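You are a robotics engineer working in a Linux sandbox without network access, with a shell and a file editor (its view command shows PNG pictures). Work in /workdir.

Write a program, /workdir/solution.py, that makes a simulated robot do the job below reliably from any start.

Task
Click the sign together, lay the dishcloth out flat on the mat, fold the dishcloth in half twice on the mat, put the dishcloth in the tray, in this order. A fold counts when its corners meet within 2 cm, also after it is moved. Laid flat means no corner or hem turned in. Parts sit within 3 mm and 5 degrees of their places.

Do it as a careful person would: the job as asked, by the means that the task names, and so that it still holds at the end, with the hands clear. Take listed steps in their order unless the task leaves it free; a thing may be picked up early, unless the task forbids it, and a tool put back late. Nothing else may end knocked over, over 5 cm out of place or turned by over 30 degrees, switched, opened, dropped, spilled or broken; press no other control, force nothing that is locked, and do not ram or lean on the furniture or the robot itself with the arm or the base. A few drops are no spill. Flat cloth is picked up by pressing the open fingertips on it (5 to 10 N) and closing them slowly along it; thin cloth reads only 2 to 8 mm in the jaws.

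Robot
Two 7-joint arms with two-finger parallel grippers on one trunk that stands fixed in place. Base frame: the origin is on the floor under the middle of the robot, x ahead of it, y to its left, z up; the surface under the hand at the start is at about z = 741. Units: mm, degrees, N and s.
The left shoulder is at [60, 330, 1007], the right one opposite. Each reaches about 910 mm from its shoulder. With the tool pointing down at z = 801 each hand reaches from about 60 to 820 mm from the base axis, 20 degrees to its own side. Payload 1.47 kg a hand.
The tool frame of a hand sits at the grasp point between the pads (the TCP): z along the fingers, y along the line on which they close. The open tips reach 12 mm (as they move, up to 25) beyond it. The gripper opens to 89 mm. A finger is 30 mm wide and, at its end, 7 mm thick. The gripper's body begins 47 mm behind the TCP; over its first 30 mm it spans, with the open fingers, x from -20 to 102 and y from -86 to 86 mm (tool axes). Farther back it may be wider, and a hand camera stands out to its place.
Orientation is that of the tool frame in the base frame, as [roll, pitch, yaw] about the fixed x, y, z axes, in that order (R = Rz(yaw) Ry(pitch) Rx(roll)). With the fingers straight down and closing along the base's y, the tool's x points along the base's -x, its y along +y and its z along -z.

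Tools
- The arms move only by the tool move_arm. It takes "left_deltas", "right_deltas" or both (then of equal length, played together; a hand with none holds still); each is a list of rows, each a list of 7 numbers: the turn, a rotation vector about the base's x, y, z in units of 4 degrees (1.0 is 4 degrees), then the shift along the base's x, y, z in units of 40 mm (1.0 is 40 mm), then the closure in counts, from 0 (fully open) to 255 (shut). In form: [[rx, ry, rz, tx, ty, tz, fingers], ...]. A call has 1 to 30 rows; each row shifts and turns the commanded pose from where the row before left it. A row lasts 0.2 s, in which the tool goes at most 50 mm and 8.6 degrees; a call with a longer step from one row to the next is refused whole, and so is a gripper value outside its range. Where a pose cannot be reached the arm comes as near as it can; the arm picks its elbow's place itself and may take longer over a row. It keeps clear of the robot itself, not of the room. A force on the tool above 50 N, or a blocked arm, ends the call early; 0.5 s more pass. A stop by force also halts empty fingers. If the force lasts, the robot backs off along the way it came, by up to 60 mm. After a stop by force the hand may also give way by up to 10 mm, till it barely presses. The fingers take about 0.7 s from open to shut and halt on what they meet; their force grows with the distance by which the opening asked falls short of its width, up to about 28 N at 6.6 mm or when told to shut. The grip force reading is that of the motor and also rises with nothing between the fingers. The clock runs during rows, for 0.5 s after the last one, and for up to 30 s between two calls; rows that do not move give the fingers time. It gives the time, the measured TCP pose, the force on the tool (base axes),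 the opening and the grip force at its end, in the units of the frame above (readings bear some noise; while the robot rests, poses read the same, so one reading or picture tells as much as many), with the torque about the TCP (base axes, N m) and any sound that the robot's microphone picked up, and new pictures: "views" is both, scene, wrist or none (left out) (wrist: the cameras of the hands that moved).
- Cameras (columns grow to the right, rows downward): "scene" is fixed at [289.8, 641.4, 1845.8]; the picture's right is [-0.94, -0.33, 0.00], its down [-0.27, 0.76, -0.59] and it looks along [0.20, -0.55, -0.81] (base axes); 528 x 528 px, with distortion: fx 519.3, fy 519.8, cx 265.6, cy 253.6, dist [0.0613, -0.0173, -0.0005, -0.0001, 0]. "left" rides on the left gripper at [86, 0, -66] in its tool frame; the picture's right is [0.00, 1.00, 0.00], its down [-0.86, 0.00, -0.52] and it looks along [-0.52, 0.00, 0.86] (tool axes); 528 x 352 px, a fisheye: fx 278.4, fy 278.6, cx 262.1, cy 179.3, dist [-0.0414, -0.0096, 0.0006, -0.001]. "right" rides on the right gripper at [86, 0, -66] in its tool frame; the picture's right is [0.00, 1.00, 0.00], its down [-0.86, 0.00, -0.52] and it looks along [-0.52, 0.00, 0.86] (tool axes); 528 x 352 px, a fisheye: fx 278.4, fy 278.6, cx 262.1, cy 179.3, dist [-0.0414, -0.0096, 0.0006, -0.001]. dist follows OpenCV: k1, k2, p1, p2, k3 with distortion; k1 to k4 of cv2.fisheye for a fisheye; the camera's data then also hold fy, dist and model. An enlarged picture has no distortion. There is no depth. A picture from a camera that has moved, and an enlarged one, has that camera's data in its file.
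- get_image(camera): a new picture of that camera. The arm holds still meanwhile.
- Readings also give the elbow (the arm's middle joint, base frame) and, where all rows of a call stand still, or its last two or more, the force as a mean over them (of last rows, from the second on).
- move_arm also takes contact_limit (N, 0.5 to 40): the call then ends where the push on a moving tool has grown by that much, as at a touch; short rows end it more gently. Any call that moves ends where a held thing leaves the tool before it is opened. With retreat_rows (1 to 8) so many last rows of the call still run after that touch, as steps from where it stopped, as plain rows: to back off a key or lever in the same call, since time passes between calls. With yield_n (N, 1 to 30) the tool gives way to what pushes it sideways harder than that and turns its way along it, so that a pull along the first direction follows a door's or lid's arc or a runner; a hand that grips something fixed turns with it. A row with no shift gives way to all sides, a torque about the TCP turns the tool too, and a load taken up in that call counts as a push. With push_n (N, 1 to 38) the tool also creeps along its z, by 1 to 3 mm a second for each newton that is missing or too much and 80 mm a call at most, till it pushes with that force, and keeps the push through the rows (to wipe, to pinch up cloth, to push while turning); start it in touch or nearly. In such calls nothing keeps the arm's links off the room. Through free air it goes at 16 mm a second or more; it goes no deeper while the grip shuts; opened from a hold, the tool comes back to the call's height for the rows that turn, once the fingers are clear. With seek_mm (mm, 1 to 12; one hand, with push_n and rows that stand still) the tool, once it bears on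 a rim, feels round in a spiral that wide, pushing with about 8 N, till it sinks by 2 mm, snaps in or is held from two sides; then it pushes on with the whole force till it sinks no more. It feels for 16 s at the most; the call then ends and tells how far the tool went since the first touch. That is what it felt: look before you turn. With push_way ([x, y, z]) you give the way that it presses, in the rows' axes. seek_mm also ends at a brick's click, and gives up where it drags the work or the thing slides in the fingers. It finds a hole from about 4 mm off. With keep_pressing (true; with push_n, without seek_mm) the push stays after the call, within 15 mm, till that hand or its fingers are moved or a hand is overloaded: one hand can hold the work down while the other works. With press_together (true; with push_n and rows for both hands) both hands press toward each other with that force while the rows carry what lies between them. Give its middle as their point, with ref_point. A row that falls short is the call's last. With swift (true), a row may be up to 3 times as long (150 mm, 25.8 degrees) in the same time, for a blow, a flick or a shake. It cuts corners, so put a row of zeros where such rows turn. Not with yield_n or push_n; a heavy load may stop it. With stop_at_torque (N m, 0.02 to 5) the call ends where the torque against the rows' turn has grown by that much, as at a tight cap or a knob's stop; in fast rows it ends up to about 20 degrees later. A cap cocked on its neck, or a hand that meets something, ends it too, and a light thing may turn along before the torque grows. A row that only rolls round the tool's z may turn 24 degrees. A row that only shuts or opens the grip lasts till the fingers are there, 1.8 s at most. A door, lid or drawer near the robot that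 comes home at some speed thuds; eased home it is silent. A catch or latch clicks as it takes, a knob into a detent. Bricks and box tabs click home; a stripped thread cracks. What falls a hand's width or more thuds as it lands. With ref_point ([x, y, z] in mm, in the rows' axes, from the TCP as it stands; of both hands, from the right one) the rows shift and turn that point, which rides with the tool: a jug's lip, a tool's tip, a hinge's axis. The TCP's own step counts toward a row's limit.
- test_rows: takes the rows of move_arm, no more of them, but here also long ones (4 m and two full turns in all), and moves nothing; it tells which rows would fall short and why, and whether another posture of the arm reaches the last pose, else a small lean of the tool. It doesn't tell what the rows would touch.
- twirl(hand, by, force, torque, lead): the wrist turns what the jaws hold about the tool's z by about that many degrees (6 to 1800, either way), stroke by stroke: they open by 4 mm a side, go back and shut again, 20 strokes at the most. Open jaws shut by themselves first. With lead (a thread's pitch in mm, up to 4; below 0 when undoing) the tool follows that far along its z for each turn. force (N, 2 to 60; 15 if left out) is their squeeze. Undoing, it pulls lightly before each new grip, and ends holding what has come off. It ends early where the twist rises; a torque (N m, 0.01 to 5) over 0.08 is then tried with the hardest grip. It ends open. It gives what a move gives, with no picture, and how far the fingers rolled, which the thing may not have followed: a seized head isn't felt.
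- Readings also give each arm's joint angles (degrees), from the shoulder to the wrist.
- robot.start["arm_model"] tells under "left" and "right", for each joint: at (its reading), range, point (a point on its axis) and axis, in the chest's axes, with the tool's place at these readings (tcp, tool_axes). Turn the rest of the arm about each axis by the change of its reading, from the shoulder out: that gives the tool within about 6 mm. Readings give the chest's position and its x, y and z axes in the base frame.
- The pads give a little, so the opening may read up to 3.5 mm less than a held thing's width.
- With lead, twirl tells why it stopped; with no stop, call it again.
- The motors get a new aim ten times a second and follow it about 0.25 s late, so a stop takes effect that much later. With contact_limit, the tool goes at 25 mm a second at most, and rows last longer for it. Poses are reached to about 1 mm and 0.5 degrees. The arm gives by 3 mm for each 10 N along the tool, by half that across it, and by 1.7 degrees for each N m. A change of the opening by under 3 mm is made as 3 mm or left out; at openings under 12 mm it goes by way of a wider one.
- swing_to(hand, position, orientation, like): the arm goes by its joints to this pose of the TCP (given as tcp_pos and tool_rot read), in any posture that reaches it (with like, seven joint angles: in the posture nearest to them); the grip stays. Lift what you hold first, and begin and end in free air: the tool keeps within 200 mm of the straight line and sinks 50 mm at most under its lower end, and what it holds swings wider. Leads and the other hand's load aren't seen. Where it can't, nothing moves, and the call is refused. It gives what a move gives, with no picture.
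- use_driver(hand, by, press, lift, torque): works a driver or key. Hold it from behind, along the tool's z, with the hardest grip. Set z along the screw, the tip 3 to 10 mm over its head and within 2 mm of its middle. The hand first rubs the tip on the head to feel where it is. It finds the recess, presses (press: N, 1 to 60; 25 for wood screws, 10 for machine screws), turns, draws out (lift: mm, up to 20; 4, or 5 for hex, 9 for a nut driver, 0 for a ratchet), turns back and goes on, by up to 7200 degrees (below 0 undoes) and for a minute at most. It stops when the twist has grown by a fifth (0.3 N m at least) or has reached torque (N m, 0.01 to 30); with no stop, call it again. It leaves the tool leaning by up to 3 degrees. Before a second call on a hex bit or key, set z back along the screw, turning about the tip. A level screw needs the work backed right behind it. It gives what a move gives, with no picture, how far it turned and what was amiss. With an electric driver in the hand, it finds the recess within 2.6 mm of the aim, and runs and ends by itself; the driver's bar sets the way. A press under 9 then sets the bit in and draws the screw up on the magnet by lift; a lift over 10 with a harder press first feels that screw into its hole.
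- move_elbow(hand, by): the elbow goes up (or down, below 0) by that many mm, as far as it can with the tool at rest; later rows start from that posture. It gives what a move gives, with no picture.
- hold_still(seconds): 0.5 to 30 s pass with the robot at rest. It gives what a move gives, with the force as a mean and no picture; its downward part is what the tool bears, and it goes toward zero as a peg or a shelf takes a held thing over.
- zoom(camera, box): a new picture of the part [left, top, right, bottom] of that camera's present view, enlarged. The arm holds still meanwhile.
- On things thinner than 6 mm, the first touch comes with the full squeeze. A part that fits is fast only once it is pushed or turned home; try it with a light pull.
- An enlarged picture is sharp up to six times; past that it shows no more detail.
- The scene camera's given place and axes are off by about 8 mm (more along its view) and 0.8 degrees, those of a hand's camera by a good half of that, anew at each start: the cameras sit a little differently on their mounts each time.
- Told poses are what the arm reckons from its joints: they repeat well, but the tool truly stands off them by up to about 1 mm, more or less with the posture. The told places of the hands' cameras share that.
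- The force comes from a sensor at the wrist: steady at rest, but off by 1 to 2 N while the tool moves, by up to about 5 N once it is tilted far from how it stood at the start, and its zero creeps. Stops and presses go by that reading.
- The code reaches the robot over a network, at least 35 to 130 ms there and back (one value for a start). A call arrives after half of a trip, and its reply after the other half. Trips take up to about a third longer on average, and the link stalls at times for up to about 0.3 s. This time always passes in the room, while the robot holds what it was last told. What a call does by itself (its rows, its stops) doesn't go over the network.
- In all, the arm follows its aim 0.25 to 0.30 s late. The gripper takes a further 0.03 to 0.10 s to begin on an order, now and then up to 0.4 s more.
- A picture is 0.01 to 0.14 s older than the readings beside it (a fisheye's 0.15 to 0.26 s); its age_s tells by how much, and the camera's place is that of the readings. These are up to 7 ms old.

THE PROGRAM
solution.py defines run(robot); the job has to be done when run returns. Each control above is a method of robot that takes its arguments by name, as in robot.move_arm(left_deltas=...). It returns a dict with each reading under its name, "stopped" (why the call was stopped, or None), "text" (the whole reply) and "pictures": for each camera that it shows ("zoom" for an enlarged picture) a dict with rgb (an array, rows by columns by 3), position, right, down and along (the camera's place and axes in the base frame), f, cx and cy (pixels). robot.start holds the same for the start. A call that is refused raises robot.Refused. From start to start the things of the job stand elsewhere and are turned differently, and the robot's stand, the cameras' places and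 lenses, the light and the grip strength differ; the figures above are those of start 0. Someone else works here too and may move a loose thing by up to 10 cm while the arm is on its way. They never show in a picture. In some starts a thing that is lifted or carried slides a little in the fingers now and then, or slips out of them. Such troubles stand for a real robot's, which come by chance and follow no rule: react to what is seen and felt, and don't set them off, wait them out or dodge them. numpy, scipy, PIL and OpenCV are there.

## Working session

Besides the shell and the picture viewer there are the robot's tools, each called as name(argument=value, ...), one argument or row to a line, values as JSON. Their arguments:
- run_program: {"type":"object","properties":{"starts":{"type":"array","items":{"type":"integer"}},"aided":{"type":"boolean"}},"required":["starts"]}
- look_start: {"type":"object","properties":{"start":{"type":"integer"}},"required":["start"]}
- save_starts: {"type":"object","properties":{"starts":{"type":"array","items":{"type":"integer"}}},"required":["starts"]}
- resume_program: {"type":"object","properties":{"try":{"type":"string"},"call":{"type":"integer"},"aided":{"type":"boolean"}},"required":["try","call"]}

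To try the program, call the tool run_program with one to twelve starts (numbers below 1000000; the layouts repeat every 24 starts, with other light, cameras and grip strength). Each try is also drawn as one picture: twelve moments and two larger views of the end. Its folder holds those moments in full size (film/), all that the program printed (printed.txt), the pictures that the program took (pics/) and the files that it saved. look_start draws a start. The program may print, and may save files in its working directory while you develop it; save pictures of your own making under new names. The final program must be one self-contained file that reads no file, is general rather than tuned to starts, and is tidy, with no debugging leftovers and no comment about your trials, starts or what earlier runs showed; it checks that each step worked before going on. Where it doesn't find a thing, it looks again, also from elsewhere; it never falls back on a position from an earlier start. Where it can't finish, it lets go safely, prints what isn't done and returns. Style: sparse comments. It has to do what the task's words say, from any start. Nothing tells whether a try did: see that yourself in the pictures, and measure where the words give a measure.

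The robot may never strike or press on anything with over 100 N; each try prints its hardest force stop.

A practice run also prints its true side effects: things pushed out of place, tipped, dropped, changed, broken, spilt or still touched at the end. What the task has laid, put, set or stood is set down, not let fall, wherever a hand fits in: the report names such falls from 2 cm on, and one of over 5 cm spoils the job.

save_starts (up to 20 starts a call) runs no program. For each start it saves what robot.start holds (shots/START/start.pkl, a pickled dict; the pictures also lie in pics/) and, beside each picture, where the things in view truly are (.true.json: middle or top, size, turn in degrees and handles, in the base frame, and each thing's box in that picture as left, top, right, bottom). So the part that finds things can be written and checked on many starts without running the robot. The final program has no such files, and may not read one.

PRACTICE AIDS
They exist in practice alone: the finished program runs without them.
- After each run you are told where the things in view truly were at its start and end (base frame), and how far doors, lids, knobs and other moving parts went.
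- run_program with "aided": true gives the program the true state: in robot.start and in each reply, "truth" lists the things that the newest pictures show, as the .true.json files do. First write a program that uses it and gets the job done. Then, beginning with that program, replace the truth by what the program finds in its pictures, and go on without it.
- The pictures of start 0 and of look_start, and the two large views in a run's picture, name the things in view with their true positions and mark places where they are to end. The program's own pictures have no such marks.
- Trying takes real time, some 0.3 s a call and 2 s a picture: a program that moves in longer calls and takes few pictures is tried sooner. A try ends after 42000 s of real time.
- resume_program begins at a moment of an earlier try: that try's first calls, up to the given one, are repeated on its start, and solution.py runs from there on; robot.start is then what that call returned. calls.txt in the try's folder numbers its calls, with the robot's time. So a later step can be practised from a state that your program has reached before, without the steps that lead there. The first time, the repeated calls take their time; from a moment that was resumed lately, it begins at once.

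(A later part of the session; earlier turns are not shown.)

```bash
cd /workdir; cut -c1-170 runs/157_start170/log.txt | grep -v "^#[0-9]*       " | tail -90
```

```text
#317   meas m184 post sup 0.23 [707.5  -1.6 777.7] d [0. 0. 0.] [0. 0. 0.]
#317   meas m188 post sup 0.31 [705.8   6.6 780.9] d [0. 0. 0.] [0. 0. 0.]
#317   meas m192 post sup 0.29 [704.3  13.9 783.8] d [0. 0. 0.] [0. 0. 0.]
#317   meas m196 post sup 0.29 [706.    5.7 780.6] d [0. 0. 0.] [0. 0. 0.]
#317   meas m200 post sup 0.30 [707.6  -2.5 777.3] d [0. 0. 0.] [0. 0. 0.]
#317   meas m204 post sup 0.26 [709.3 -10.8 774.1] d [0. 0. 0.] [0. 0. 0.]
#317   meas m208 post sup 0.18 [710.6 -17.7 766.4] d [0. 0. 0.] [0. 0. 0.]
#317   meas m212 post sup 0.20 [708.3  -9.  767. ] d [0. 0. 0.] [0. 0. 0.]
#317   meas m216 post sup 0.18 [705.9  -0.3 767.7] d [0. 0. 0.] [0. 0. 0.]
#317   meas m220 post sup 0.18 [703.6   8.3 768.3] d [0. 0. 0.] [0. 0. 0.]
#317   meas m224 post sup 0.14 [701.5  16.  768.9] d [0. 0. 0.] [0. 0. 0.]
#317   meas m228 post sup 0.19 [703.8   7.4 768.3] d [0. 0. 0.] [0. 0. 0.]
#317   meas m232 post sup 0.22 [706.2  -1.3 767.6] d [0. 0. 0.] [0. 0. 0.]
#317   meas m236 post sup 0.18 [708.6 -10.  767. ] d [0. 0. 0.] [0. 0. 0.]
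#317   meas m240 post sup 0.27 [716.6 -17.1 764.4] d [0. 0. 0.] [0. 0. 0.]
#317   meas m244 post sup 0.34 [719.1  -8.5 763.2] d [0. 0. 0.] [0. 0. 0.]
#317   meas m248 post sup 0.33 [721.5   0.1 762. ] d [0. 0. 0.] [0. 0. 0.]
#317   meas m252 post sup 0.25 [723.9   8.6 760.8] d [0. 0. 0.] [0. 0. 0.]
#317   meas m256 post sup 0.42 [734.1   6.6 748.8] d [  8.   -9.7 -10.9] [ 5.6  7.5 11.6]
#317   meas m260 post sup 0.45 [731.8  -9.2 751.9] d [  8.1 -16.9  -9. ] [ 6.1 -1.9 14.4]
#317   meas m264 post sup 0.37 [732.6  -5.9 751.5] d [ 11.3  -5.  -10.6] [-4.3 -5.5  5.4]
#317   meas m268 post sup 0.19 [718.8  -9.5 763.3] d [0. 0. 0.] [0. 0. 0.]
#340  rec m272 post False [] [ 540. -292.  776.]
#344  rec m281 post False [0.12 0.2  0.28 0.38 0.44 0.3  0.19 0.19 0.67] [ 540. -292.  776.]
#347  rec m281 post False [] [ 540. -292.  776.]
#347   hull post 0.37 [705,-4,777] [[-28,-44,85],[-93,-11,-36],[25,-89,-38]]
#371   hull post 0.37 [705,-2,763] [[-21,-15,-96],[93,28,-25],[31,-95,8]]
#371   hull post 0.35 [709,-2,774] [[93,9,35],[-31,-32,90],[19,-94,-27]]
#371   hull post 0.35 [721,-1,764] [[58,-17,-80],[78,-14,60],[-21,-98,5]]
#371   meas m281 post sup 0.11 [710.4 -18.2 764.4] d [0. 0. 0.] [0. 0. 0.]
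#371   meas m285 post sup 0.11 [707.6  -9.6 763.6] d [0. 0. 0.] [0. 0. 0.]
#371   meas m289 post sup 0.12 [704.8  -1.1 762.9] d [0. 0. 0.] [0. 0. 0.]
#371   meas m293 post sup 0.19 [702.    7.4 762.2] d [0. 0. 0.] [0. 0. 0.]
#371   meas m297 post sup 0.17 [699.6  15.  761.5] d [0. 0. 0.] [0. 0. 0.]
#371   meas m301 post sup 0.11 [702.4   6.5 762.3] d [0. 0. 0.] [0. 0. 0.]
#371   meas m305 post sup 0.12 [705.1  -2.1 763. ] d [0. 0. 0.] [0. 0. 0.]
#371   meas m309 post sup 0.13 [707.9 -10.6 763.7] d [0. 0. 0.] [0. 0. 0.]
#371   meas m313 post sup 0.12 [712.5 -18.9 768.8] d [0. 0. 0.] [0. 0. 0.]
#371   meas m317 post sup 0.17 [710.8 -10.4 771.2] d [0. 0. 0.] [0. 0. 0.]
#371   meas m321 post sup 0.16 [709.1  -2.  773.7] d [0. 0. 0.] [0. 0. 0.]
#371   meas m325 post sup 0.21 [707.4   6.5 776.1] d [0. 0. 0.] [0. 0. 0.]
#371   meas m329 post sup 0.18 [705.9  14.1 778.3] d [0. 0. 0.] [0. 0. 0.]
#371   meas m333 post sup 0.17 [707.6   5.6 775.9] d [0. 0. 0.] [0. 0. 0.]
#371   meas m337 post sup 0.17 [709.3  -2.9 773.4] d [0. 0. 0.] [0. 0. 0.]
#371   meas m341 post sup 0.13 [711.  -11.4 771. ] d [0. 0. 0.] [0. 0. 0.]
#371   meas m345 post sup 0.22 [716.8 -17.8 764.7] d [0. 0. 0.] [0. 0. 0.]
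#371   meas m349 post sup 0.22 [718.7  -9.  764.3] d [0. 0. 0.] [0. 0. 0.]
#371   meas m353 post sup 0.26 [720.6  -0.2 763.8] d [0. 0. 0.] [0. 0. 0.]
#371   meas m357 post sup 0.27 [722.6   8.6 763.3] d [0. 0. 0.] [0. 0. 0.]
#371   meas m361 post sup 0.62 [727.8  23.2 753. ] d [ 3.6  6.8 -9.9] [-8.4  2.9  2.7]
#371   meas m365 post sup 0.10 [722.3   7.6 763.4] d [0. 0. 0.] [0. 0. 0.]
#371   meas m369 post sup 0.26 [720.4  -1.2 763.9] d [0. 0. 0.] [0. 0. 0.]
#371   meas m373 post sup 0.24 [718.5  -9.9 764.3] d [0. 0. 0.] [0. 0. 0.]
#395  rec m377 post False [] [338. -56. 749.]
#398  rec m377 post False [] [338. -56. 749.]
#402  rec m385 post False [0.15 0.15 0.35 0.35 0.41 0.41 0.42 0.27] [338. -56. 749.]
#405  rec m385 post False [] [ 338. -132.  749.]
#408  rec m385 post False [] [ 338. -132.  749.]
#411  rec m385 post False [] [ 338. -132.  749.]
#414  rec m385 post False [] [336. -96. 749.]
#417  rec m385 post False [] [336. -96. 749.]
#420  rec m385 post False [] [336. -96. 749.]
#420   hull post 0.33 [704,-17,777] [[17,-63,76],[-90,-41,-13],[39,-66,-64]]
#444   hull post 0.37 [707,-1,764] [[79,19,-58],[56,17,81],[26,-97,3]]
#444   hull post 0.36 [709,-2,776] [[8,37,-93],[98,13,14],[17,-92,-35]]
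#444   hull post 0.35 [722,0,763] [[82,-29,-49],[49,-7,87],[-29,-95,8]]
#444   meas m385 post sup 0.11 [711.5 -18.  764.8] d [0. 0. 0.] [0. 0. 0.]
#444   meas m389 post sup 0.08 [709.2  -9.4 764.6] d [0. 0. 0.] [0. 0. 0.]
#444   meas m393 post sup 0.13 [706.9  -0.7 764.3] d [0. 0. 0.] [0. 0. 0.]
#444   meas m397 post sup 0.10 [704.6   8.  764.1] d [0. 0. 0.] [0. 0. 0.]
#444   meas m401 post sup 0.12 [702.5  15.8 763.9] d [0. 0. 0.] [0. 0. 0.]
#444   meas m405 post sup 0.09 [704.9   7.1 764.1] d [0. 0. 0.] [0. 0. 0.]
#444   meas m409 post sup 0.13 [707.2  -1.6 764.4] d [0. 0. 0.] [0. 0. 0.]
#444   meas m413 post sup 0.10 [709.5 -10.3 764.6] d [0. 0. 0.] [0. 0. 0.]
#444   meas m417 post sup 0.15 [712.4 -18.1 769.6] d [0. 0. 0.] [0. 0. 0.]
#444   meas m421 post sup 0.18 [710.8  -9.9 772.7] d [0. 0. 0.] [0. 0. 0.]
#444   meas m425 post sup 0.25 [709.2  -1.6 775.9] d [0. 0. 0.] [0. 0. 0.]
#444   meas m429 post sup 0.20 [707.7   6.7 779.1] d [0. 0. 0.] [0. 0. 0.]
#444   meas m433 post sup 0.20 [706.3  14.  781.9] d [0. 0. 0.] [0. 0. 0.]
#444   meas m437 post sup 0.17 [707.9   5.8 778.7] d [0. 0. 0.] [0. 0. 0.]
#444   meas m441 post sup 0.20 [709.4  -2.5 775.6] d [0. 0. 0.] [0. 0. 0.]
#444   meas m445 post sup 0.17 [711.  -10.8 772.4] d [0. 0. 0.] [0. 0. 0.]
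#444   meas m449 post sup 0.20 [717.1 -16.9 764.8] d [0. 0. 0.] [0. 0. 0.]
#444   meas m453 post sup 0.21 [719.7  -8.3 764.1] d [0. 0. 0.] [0. 0. 0.]
#444   meas m457 post sup 0.28 [722.3   0.3 763.3] d [0. 0. 0.] [0. 0. 0.]
#444   meas m461 post sup 0.00 [724.9   8.8 762.5] d [0. 0. 0.] [0. 0. 0.]
#444   meas m465 post sup 0.04 [727.2  16.5 761.9] d [0. 0. 0.] [0. 0. 0.]
#444   meas m469 post sup 0.13 [724.6   7.9 762.6] d [0. 0. 0.] [0. 0. 0.]
#444   meas m473 post sup 0.26 [722.   -0.7 763.4] d [0. 0. 0.] [0. 0. 0.]
#444   meas m477 post sup 0.18 [719.4  -9.3 764.1] d [0. 0. 0.] [0. 0. 0.]
```

```bash
cd /workdir; sed -n 130,260p src/d_parts.py; grep -hE "^#[0-9]+ clip -?[0-9]|pushed" runs/15[57]_*/log.txt runs/147_*/log.txt | grep -A1 " clip " | grep -v "^--" | cut -c1-100 | head -80
```

```text
class Foot(Part):
    solid = [block((-55, 55), (-27.5, 27.5), (0, 14)), *(barrel([(4.4, 14), (4.4, 25)], x) for x in (-32, 32))]
    face = np.vstack([block((d - 55, 55 - d), (d - 27.5, 27.5 - d), (z,)) for d, z in ((0.25, 11.3), (0.9, 13), (3, 14))])

    def look(self):
        return [self.face], WARM


class Post(Part):
    """Polished: only what faces up shows, for the rest mirrors the table."""

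    solid = [barrel([(9, 0), (9, 60)]), barrel([(4.4, 60), (4.4, 68.5), (3, 71)])]
    handles = [((0, 0, 35), (18, 18, 71), True), ((0, 0, 14), (18, 18, 99), False), ((0, 0, 52), (18, 18, 99), False)]
    spins, shade, levels, core, lies = range(0, 360, 20), "steel", (0.8,), (0.85, 0.65, 1), [(turn(Y, 90), 0), (np.eye(3), 0.3)]
    slack, leeway = property(lambda self: 0 if self.upright else 0.6), (4, 4, 14, 6)

    def look(self):
        if self.upright:
            return self.solid, ANY
        up = self.R[2]
        side = unit(np.cross(up, Z))
        arc = [s * side * across + up * height for across, height in ((7.4, 3), (6.4, 6.4), (3.4, 8.3)) for s in (1, -1)]
        return [np.array([q * scale + Z * z for q in arc for z in ends]) for scale, ends in ((1, (0, 60)), (0.55, (60, 70.5)))], gleam

    def guesses(self):
        ways = [self.R] if self.upright else [self.R, self.R @ turn(Y, 180)]
        return [(self.centre - R[:, 2] * back, R) for R in ways for back in ((35.5,) if self.upright else (18, 27, 36, 45))]

    def rests(self, spot):
        return [(spot + Z * 9 - heading(yaw) * 35, turn(Z, yaw) @ turn(Y, 90)) for yaw in range(0, 360, 30)]

    def stances(self):
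        if self.upright:
            return [(self.R @ turn(Z, spin), 0.0) for spin in range(0, 90, 15)]
        lying = turn(Z, bearing(self.R[:, 2])) @ turn(Y, np.degrees(np.arccos(self.R[2, 2])))
        return [(lying @ turn(Z, spin), (spin / 9) ** 2) for spin in (-14, -7, 0, 7, 14)]

    def leans(self):
        return (-70, -55, 55, 70) if self.upright else (-58, -45, -35, -20, 0, 20, 35, 45, 58)


class Frame(Part):
    solid = [block((-46.7, 46.7), (-9.8, 9.8), (0, 17)), *(block((38 * s, 47 * s), (-4.4, 4.4), (17, 55.5)) for s in (1, -1))]
    handles = [((0, 0, 8.5), (94, 20, 17), True), *(((x, 0, 42), (9, 99, 99), False) for x in (42.5, -42.5))]
    crown, levels, lies = 17, (0.28, 0.6), [(np.eye(3), 0), (turn(X, 90), 0.15)]

    def look(self):
        return self.solid, DARK if self.holder or self.host or self.R[2, 2] > 0.9 else SOOTY


class Card(Part):
    solid, travel, resists, takes = [block((-42, 42), (-0.8, 0.8), (0, 60))], 39, 22, 10
    handles, lettering = [((0, 0, 49), (84, 2, 99), True)], range(5, 14)
    shade, levels, lies, raised, facing = "yellow", (0.3, 0.6, 0.9), [(np.eye(3), 0), (turn(X, 90), 0.15)], 8, 0.5
    flat = property(lambda self: abs(self.R[2, 1]) > 0.99)
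    in_block = property(lambda self: self.R[2, 2] > 0.98 and not (self.holder or self.host))

    def look(self):
        return [block((-42, 42), (-0.7, 0.7), (13 * self.in_block, 60))], YELLOW

    def rests(self, spot):
        return []

    def stances(self):
        if not self.in_block:
            return [(self.R, 0.0)]
        return [(turn(Z, bearing(self.R[:, 0])) @ turn(X, lean), (lean / 4) ** 2) for lean in (-6, -3, 0, 3, 6)]


class Clip(Part):
    solid, travel, resists, leeway = [block((-34.8, 34.8), (-5.9, 5.9), (0, 29.7))], 10, 9.5, (2.5, 4, 8, 10)
    handles, lettering = [((0, 0, 18), (70, 12, 99), True), ((0, 0, 15), (99, 99, 30), False)], range(21, 26)
    shade, levels, lies = "red", (0.5, 0.9), [(np.eye(3), 0), (turn(X, 90), 0.15)]

    def look(self):
        return self.solid, RED


def neighbours(rig, part):
    return [box for other in rig.parts if other is not part for box in other.boxes()] + rig.fixtures.get("block", []) + rig.fixtures["tray"]


def screens(rig, part):
    """What may stand between a camera and this part."""
    return neighbours(rig, part) + [box for hand in rig.hands for box in boxed(fingers(hand.width) + PALM, hand.p, hand.R)]


def measure(rig, part, views, shift, twist, reaches=(8, 5, 3, 2, 1, 0.6), axes=np.eye(3)):
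    """Fits the part and all on it to the pictures; it may shift and twist by about so much along the given axes."""
    (p, R), pivot, sights = part.pose, part.centre, []
    for member in (other for other in rig.parts if other.stands_on(part)):
        pieces, likeness = member.look()
        local = [(piece - pivot) @ axes for piece in placed(pieces, *member.pose)]
        sights += [(view, likeness(view), screens(rig, member), local) for view in views]
    p1, R1, support = fit(sights, pivot, axes, np.maximum([*shift, *twist], 0.01), reaches, part.slack)
    if support > 0.35:
        part.place(p1 + R1 @ axes.T @ (p - pivot), R1 @ axes.T @ R, part.holder, part.host)
    return support


def calibrate(hand, foot):
    """Finds how the camera really sits on the hand, from views of the foot's top."""
    eye, p, R = hand.eye, at(foot.p, TABLE), foot.R
    hand.other.park()
    spots = eye.vantages(p, hand.outward(p) + np.arange(-90, 91, 30), (15, 35, 55), (215, 260))
    chosen = sorted(spots, key=lambda spot: spot[3])[:1]
    for _ in range(min(6, len(spots) - 1)):
        chosen.append(max(spots, key=lambda spot: min(norm(turn_between(spot[1], other[1])) for other in chosen) - spot[3]))
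    seen = []
    for spot in sorted(chosen, key=lambda spot: spot[2][6]):
        hand.go(*spot[:3])
        view = eye.zoom(p, 165)
        p1, R1, support = fit([(view, WARM(view), screens(hand.rig, foot), [foot.face])], p, R,
                              (8, 8, 8, 2, 2, 3), (16, 12, 8, 5, 3, 2, 1, 0.6, 0.4), spacing=2)
        if support > 0.6:
            seen.append((view, view.project(foot.face @ R1.T + p1)))
    if len(seen) < 4:
        raise Failed("the foot is not where it was seen")

    def misses(v):
        face = foot.face @ (turn(Z, v[9]) @ R).T + p + v[6:9]
        return np.ravel([(view.mounted(v[:6]).project(face) - corners) * norm(p - view.origin) / view.focal[0]
                         for view, corners in seen])

    v = least_squares(lambda v: np.r_[misses(v) / 0.4, v[:3] / 4, v[3:6] / 0.4, v[8] / 0.5], np.zeros(10), loss="soft_l1").x
    if misses(v).std() > 0.8:
        raise Failed("the views of the foot do not agree")
    eye.mount, eye.calibrated = v[:6], True
    foot.place(at(p + v[6:9], TABLE), turn(Z, v[9]) @ R)
#375 clip 0 0 left [ 0.41 -0.1   9.65] [-0.2 -0.2  0.9]
#378   pushed [-1.59  0.7   9.25] [-0.5 -0.3 -0.2]
#508 clip 0 0 left [ 0.31 -0.57  5.89] [0.3 0.  0.3]
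#316   pushed [-0.51  1.11 -1.17] [0.9 0.6 0.7]
#449 clip 0 0 left [ 0.33 -0.49  7.05] [-0.3  1.2  1.4]
#179   pushed [ 0.2  -0.64  0.43] [ 0.9 -0.2  1.1]
#385 clip 0 0 left [0.48 0.3  6.56] [-0.6  0.4  0.9]
#135   pushed [-0.53  0.36  1.18] [ 1.7 -2.4  0.2]
#369 clip 0 0 left [ 0.29 -0.16  6.74] [ 0.1 -0.3  0.3]
#202   pushed [ 0.54  0.08 10.69] [0.1 0.  1.7]
#499 clip 0 0 left [ 0.34  0.1  11.91] [ 0.5 -0.3  2. ]
#503   pushed [ 0.34 -0.4  11.81] [0.6 0.8 3.7]
#505 clip 0 1 left [-0.76  0.2  12.21] [ 0.8 -0.5  2.2]
#509   pushed [-1.46  0.   12.01] [0.7 0.  3.5]
#512 clip 0 -1 left [ 1.04 -0.4  12.31] [ 0.4 -0.1  1.9]
#516   pushed [ 0.94 -0.1  12.41] [ 0.6 -0.4  1.9]
#519 clip 1.3 0 left [ 0.54  1.   12.31] [ 0.5 -0.2  2.1]
#523   pushed [-0.06  1.5  11.81] [ 0.4 -0.4  3.5]
#526 clip -1.3 0 left [ 0.14 -1.    7.91] [ 0.3 -0.2  1.5]
#179   pushed [-0.27 -0.09  1.03] [-0.5  1.   1.2]
#671 clip 0 0 left [-0.26 -0.31  5.81] [-0.6  0.1  0.3]
#213   pushed [-1.43 -0.12  2.59] [ 0.9 -0.3 -0.5]
#333 clip 0 0 left [ 0.22 -0.18  5.67] [-0.6  0.1  0.1]
#390 clip 0 0 left [0.35 0.56 6.42] [0.2 0.6 1.5]
#339 clip 0 0 left [ 0.56 -0.29  5.21] [-0.1 -0.1  0.6]
#322 clip 0 0 left [ 0.62 -0.21  6.06] [-0.3  0.2  0.6]
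#413 clip 0 0 left [ 0.31  0.11 14.27] [-0.3  0.   0.4]
#417   pushed [-0.79  0.51 13.97] [-0.4  0.3  0.6]
#420 clip 0 1 left [-0.69  0.41 14.07] [-0.2 -0.3  0. ]
#424   pushed [-2.19  0.91 14.47] [-0.1 -0.3  0.2]
#426 clip 0 -1 left [ 0.91 -0.09 14.27] [-0.3  0.  -0.3]
#430   pushed [-0.59  0.21 14.17] [ 0.  -0.4  0.6]
#433 clip 1.3 0 left [ 0.51  0.81 14.37] [-0.3  0.  -0.1]
#437   pushed [-0.19  0.81 14.37] [-0.4 -0.5  0.9]
#440 clip -1.3 0 left [-0.09 -1.29 14.47] [-0.2 -0.2  0. ]
#444   pushed [-0.49 -0.89 14.37] [-0.1 -0.4  1.5]
#447 clip 0 2 left [-1.29  0.21 14.37] [-0.4 -0.2  0. ]
#451   pushed [-3.49  0.51 14.17] [-0.2 -0.7  0.4]
#454 clip 0 -2 left [ 3.01 -0.69 14.37] [-0.2  0.2  0.2]
#458   pushed [ 1.01 -0.39 14.07] [-0.1  0.   1.9]
#461 clip 0 3.1 left [-2.89  0.01 14.17] [-0.6  0.  -0.1]
#465   pushed [-4.09  0.31 14.17] [-0.6 -0.6  0.6]
#468 clip 0 -3.1 left [ 4.31  0.11 14.07] [-0.7  0.1  0.1]
#472   pushed [ 3.11  0.51 14.27] [-0.5 -0.4  0.8]
#475 clip 0 4.2 left [-3.79  0.61 14.37] [-0.4 -0.1 -0.1]
#479   pushed [-5.49  0.51 14.17] [-0.5 -0.2  0. ]
#482 clip 0 -4.2 left [ 4.41 -0.69 11.87] [-0.5  0.   0.4]
#487   pushed [ 3.51 -0.09 11.27] [-0.2 -0.4  2.2]
#678 clip 0 0 left [ 0.24 -0.05  4.26] [-0.6 -0.3 -0.5]
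#166   pushed [-0.88 -2.02 -0.95] [ 2.3 -0.2  0.1]
#369 clip 0 0 left [-0.18  0.27  6.89] [-0.5  0.2  1. ]
#200   pushed [-1.27  0.48  2.44] [ 1.9 -0.7 -0.6]
#379 clip 0 0 left [ 0.5  -0.19  6.76] [ 0.  -0.3  0.8]
#374 clip 0 0 left [ 0.8  -0.53  5.78] [-0.4  0.5  1. ]
#417 clip 0 0 left [0.3  0.14 6.95] [-0.2 -0.1  0.2]
#131   pushed [0.1  0.13 8.73] [0.5 1.  1. ]
#377 clip 0 0 left [ 0.34 -0.06  6.39] [-0.3 -0.1  1. ]
#360 clip 0 0 left [ 0.75 -0.04  7.02] [ 0.2 -0.7 -0.4]
#259   pushed [ 0.32 -1.11  0.97] [ 2.6  0.1 -0.2]
#394 clip 0 0 left [ 0.37 -0.38  6.8 ] [-0.3 -0.1  1. ]
#138   pushed [-0.69  0.46  2.07] [-0.5  1.3  1.5]
#394 clip 0 0 left [ 0.51  0.49 12.16] [-0.1  0.3  0.9]
#398   pushed [ 0.31  0.89 11.96] [-0.3  0.1  2.6]
#401 clip 0 1 left [-0.69  0.39 10.46] [0.  0.7 0.7]
#405   pushed [-0.79  0.49 10.46] [-0.3  0.   1.2]
#408 clip 0 -1 left [ 1.61 -0.61 10.36] [-0.5  0.5  0.7]
#412   pushed [ 1.11 -0.61 10.36] [-0.5  0.5  1.1]
#414 clip 1.3 0 left [ 0.41  1.69 10.36] [-0.2  0.5  0.9]
#418   pushed [-0.49  1.69 10.36] [-0.3  0.1  1. ]
#421 clip -1.3 0 left [ 0.31 -0.81 10.46] [-0.1  1.1  0.5]
#425   pushed [-0.59 -1.01 10.36] [0.2 2.  1.3]
#428 clip 0 2 left [-1.19  0.69 10.16] [-0.2  0.5  0.5]
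#432   pushed [-2.39  0.89 10.26] [0.1 0.2 0.8]
#435 clip 0 -2 left [ 3.01 -0.11 10.46] [-0.3  0.   0.6]
#439   pushed [ 1.41 -0.01 10.26] [-0.3  0.2  1. ]
#442 clip 0 3.1 left [-2.29  0.39 10.26] [0.2 0.3 1. ]
#446   pushed [-2.99  0.19  9.96] [0.4 0.9 2.3]
#449 clip 0 -3.1 left [ 3.51 -0.51 10.16] [-0.3  0.5  0.6]
#453   pushed [ 2.41 -0.61 10.06] [-0.5  0.2  0.7]
#456 clip 0 4.2 left [-3.29 -0.31 10.06] [0.  0.9 0.5]
```

```bash
cd /workdir; cut -c1-170 runs/157_start170/log.txt | grep -v "^#[0-9]*       " | grep -v "meas m.* post sup 0.[0-4]" | head -80; cat ov.sh pk.sh
```

```text
#23 tray sure 0.86 [ 610. -448.  740.] -3.5
#29 near cloth foot 122.0 False
#29  rec m3 foot True [0.91 0.91 0.91] [714.  -1. 755.]
#81 tray sure 0.85 [ 612. -448.  740.] -3.5
#88 near cloth card 88.0 False
#88  rec m6 card True [0.9  0.59 0.9 ] [723. 162. 778.]
#92 near cloth clip 95.0 False
#92  rec m9 clip True [1. 1. 1.] [749. 254. 755.]
#97 near cloth frame 200.0 False
#97  rec m12 frame True [1. 1. 1.] [ 747. -217.  768.]
#101 near cloth post 200.0 False
#101  rec m20 post True [0.54 0.85 0.85 0.67 0.96 0.96 0.66 0.57] [ 667. -189.  749.]
#111 cover [[-219,495,-30],[-216,217,-51],[142,188,1],[163,459,0]]
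#111 cover m0.80 a0.83 yaw -4 at [-44,336] warp 8 err 39 w [292,274]
#148 near cloth post 48.0 False
#148  rec m29 post True [0.59 0.79 0.79 0.67 0.71 1.   0.76 0.61 0.21] [614. 200. 749.]
#148 PLAN post right True
#153   meas m29 post sup 0.97 [ 666.6 -188.7  748.3] d [-0.  -0.1 -0.4] [0.  0.  0.2]
#159 FAILED swing_to was refused: it found no way there; nothing moved < call _logged swing go click_in
#162 FAILED the right arm was stopped: stopped (right hand): the held thing left the tool; the commanded pose is now the measured one < swing go click_in mount build_sign
#162 FAILED the post slipped out of the fingers < lose still_held mount build_sign do_sign
#185   meas m30 foot sup 0.83 [715.1   0.9 752.6] d [0.2 0.2 0.1] [ 0.   0.  -0.1]
#185   hull post 0.43 [715,3,763] [[0,-8,100],[100,3,0],[-3,100,8]]
#185   hull post 0.42 [712,-1,771] [[12,-13,98],[-99,-11,10],[9,-98,-15]]
#185   hull post 0.41 [705,4,766] [[-36,13,93],[88,-28,38],[31,95,-1]]
#188  rec m142 post False [] [718.  33. 776.]
#192 near cloth post 200.0 False
#192  rec m151 post True [0.5  0.58 0.79 0.81 0.97 0.61 0.46 0.36 0.16] [789. -31. 749.]
#192 PLAN post left True
#198   meas m151 post sup 0.96 [613.8 199.  749.1] d [-0.5 -1.  -0.3] [-0.  0. -0.]
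#211   meas m152 post sup 0.76 [713.   34.6 840.4] d [-2.1  1.5  1.7] [0.1 0.1 0. ]
#211   meas m154 post sup 0.50 [712.8  34.4 835.3] d [-2.3  1.3  4.6] [ 0.2  0.2 -0. ]
#211   meas m158 post sup 0.59 [714.6  33.7 839.5] d [-0.8  0.8 -2.8] [2.8 4.9 0. ]
#211   meas m164 post sup 0.56 [714.9  33.6 834.8] d [ 0.8 -0.1 -0.3] [-2.1 -3.4  0. ]
#213   meas m170 foot sup 0.86 [715.3   2.7 752.9] d [0.2 1.8 0.3] [ 0.  -0.  -0.2]
#218 post 0 0 left [ 0.46 -0.23 13.36] [ 2.2  1.  -1.1]
#222   pushed [-0.74 -0.23 13.06] [ 0.8  0.9 -1.5]
#225 post 0 1 left [-0.04  0.17 13.56] [ 2.4  1.2 -1.3]
#233   pushed [-3.64  0.07  3.76] [ 3.3 -0.7 -0.8]
#248   meas m172 foot sup 0.87 [714.5   0.8 753. ] d [-0.8 -1.9  0.1] [-0.   0.  -0.5]
#248   meas m173 post sup 0.92 [715.8  32.4 788.7] d [ 1.  -0.4 -1.3] [ 0.  -0.1 -0. ]
#248 check post 0.92 -1.3
#248 PLAN post left False
#253   meas m174 post sup 1.00 [790.  -30.7 749.7] d [0.6 0.6 0.7] [ 0.  -0.   0.3]
#259 FAILED the left arm was stopped: stopped (left hand): the held thing left the tool; the commanded pose is now the measured one < swing go set_down fetch mount
#259 FAILED the post slipped out of the fingers < lose still_held mount build_sign do_sign
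#266  rec m175 post False [] [633. -99. 776.]
#270  rec m176 post False [0.11] [633. -99. 776.]
#273  rec m176 post False [] [633. -99. 776.]
#296   hull post 0.27 [705,1,765] [[-56,-15,-81],[79,19,-58],[24,-97,1]]
#317   hull post 0.39 [708,-2,777] [[-82,-35,46],[-54,21,-81],[18,-91,-36]]
#317   hull post 0.38 [706,-1,768] [[-44,-5,-90],[86,27,-43],[26,-96,-7]]
#317   hull post 0.36 [721,0,762] [[52,-3,85],[-81,30,51],[-27,-95,13]]
#340  rec m272 post False [] [ 540. -292.  776.]
#344  rec m281 post False [0.12 0.2  0.28 0.38 0.44 0.3  0.19 0.19 0.67] [ 540. -292.  776.]
#347  rec m281 post False [] [ 540. -292.  776.]
#347   hull post 0.37 [705,-4,777] [[-28,-44,85],[-93,-11,-36],[25,-89,-38]]
#371   hull post 0.37 [705,-2,763] [[-21,-15,-96],[93,28,-25],[31,-95,8]]
#371   hull post 0.35 [709,-2,774] [[93,9,35],[-31,-32,90],[19,-94,-27]]
#371   hull post 0.35 [721,-1,764] [[58,-17,-80],[78,-14,60],[-21,-98,5]]
#371   meas m361 post sup 0.62 [727.8  23.2 753. ] d [ 3.6  6.8 -9.9] [-8.4  2.9  2.7]
#395  rec m377 post False [] [338. -56. 749.]
#398  rec m377 post False [] [338. -56. 749.]
#402  rec m385 post False [0.15 0.15 0.35 0.35 0.41 0.41 0.42 0.27] [338. -56. 749.]
#405  rec m385 post False [] [ 338. -132.  749.]
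#408  rec m385 post False [] [ 338. -132.  749.]
#411  rec m385 post False [] [ 338. -132.  749.]
#414  rec m385 post False [] [336. -96. 749.]
#417  rec m385 post False [] [336. -96. 749.]
#420  rec m385 post False [] [336. -96. 749.]
#420   hull post 0.33 [704,-17,777] [[17,-63,76],[-90,-41,-13],[39,-66,-64]]
#444   hull post 0.37 [707,-1,764] [[79,19,-58],[56,17,81],[26,-97,3]]
#444   hull post 0.36 [709,-2,776] [[8,37,-93],[98,13,14],[17,-92,-35]]
#444   hull post 0.35 [722,0,763] [[82,-29,-49],[49,-7,87],[-29,-95,8]]
#!/bin/bash
# ov.sh cols W run:idx ...
cd /workdir; rm -f tmp/a.png; python3 - "$@" <<'Q'
import sys,cv2,numpy as np
exec(open('tmp/lib.py').read().split('def save')[1].split('def closeups')[0].join(['def save','']))
save('a.png',[cv2.imread('runs/%s/m%03d.jpg'%(a.split(':')[0],int(a.split(':')[1])))[...,::-1] for a in sys.argv[3:]],int(sys.argv[1]),int(sys.argv[2]))
Q
#!/bin/bash
# pk.sh cols glob... : last matching picture(s) of each run
cd /workdir; rm -f tmp/a.png; python3 - "$@" <<'P'
import sys,glob,cv2,numpy as np
exec(open('tmp/lib.py').read().split('def save')[1].split('def closeups')[0].join(['def save','']))
cols,W,sl,pat=int(sys.argv[1]),int(sys.argv[2]),sys.argv[3],sys.argv[4]; ims=[]
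for d in sys.argv[5:]:
    for f in eval('sorted(glob.glob(d+"/pics/"+pat))[%s]'%sl):
        im=np.uint8(255*(cv2.imread(f)[...,::-1]/255)**.8).copy(); cv2.putText(im,d.split('start')[-1]+' '+f.split('/')[-1][:-4],(5,22),0,.7,(255,0,255),2); ims.append(im)
save('a.png',ims,cols,W)
P
```

```bash
cd /workdir; ./ov.sh 4 1600 157_start168:100 157_start168:101 157_start168:104 157_start168:105 157_start168:108 157_start168:114 157_start168:123 157_start168:128; ls runs/157_start168/pics | sed -n '1,400p' | tr '\n' ' ' | cut -c1-1500; sed -n '388,402p' runs/157_start168/calls.txt | cut -c1-200
```

```text
000_left.json 000_left.png 000_right.json 000_right.png 000_scene.json 000_scene.png 007_left.json 007_left.png 011_left.json 011_left.png 015_left.json 015_left.png 022_right.json 022_right.png 026_right.json 026_right.png 030_right.json 030_right.png 034_right.json 034_right.png 035_zoom.json 035_zoom.png 041_zoom.json 041_zoom.png 045_zoom.json 045_zoom.png 048_zoom.json 048_zoom.png 055_zoom.json 055_zoom.png 061_zoom.json 061_zoom.png 064_zoom.json 064_zoom.png 068_zoom.json 068_zoom.png 075_zoom.json 075_zoom.png 078_zoom.json 078_zoom.png 084_zoom.json 084_zoom.png 090_zoom.json 090_zoom.png 094_zoom.json 094_zoom.png 097_zoom.json 097_zoom.png 101_zoom.json 101_zoom.png 107_left.json 107_left.png 108_zoom.json 108_zoom.png 112_left.json 112_left.png 113_zoom.json 113_zoom.png 117_right.json 117_right.png 118_zoom.json 118_zoom.png 122_right.json 122_right.png 123_zoom.json 123_zoom.png 126_right.json 126_right.png 127_zoom.json 127_zoom.png 132_zoom.json 132_zoom.png 149_zoom.json 149_zoom.png 150_zoom.json 150_zoom.png 151_zoom.json 151_zoom.png 152_zoom.json 152_zoom.png 182_zoom.json 182_zoom.png 190_zoom.json 190_zoom.png 201_right.json 201_right.png 202_zoom.json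 202_zoom.png 206_zoom.json 206_zoom.png 221_zoom.json 221_zoom.png 222_zoom.json 222_zoom.png 223_zoom.json 223_zoom.png 224_zoom.json 224_zoom.png 247_zoom.json 247_zoom.png 254_zoom.json 254_zoom.png 270_right.json 270_right.png 271_zoom.json 271_zoom.png 279_zoom.json 279_zoom.png 292_zoom.json 292_zo
388 574.5 s zoom
389 574.5 s zoom
390 576.3 s move_arm
391 579.7 s move_arm
392 581.0 s move_arm
393 582.2 s move_arm
394 583.7 s move_arm
395 584.7 s move_arm
396 585.7 s move_arm
397 586.7 s move_arm
398 588.2 s move_arm
399 589.5 s move_arm
400 590.7 s move_arm
401 592.3 s move_arm
402 593.3 s move_arm
```

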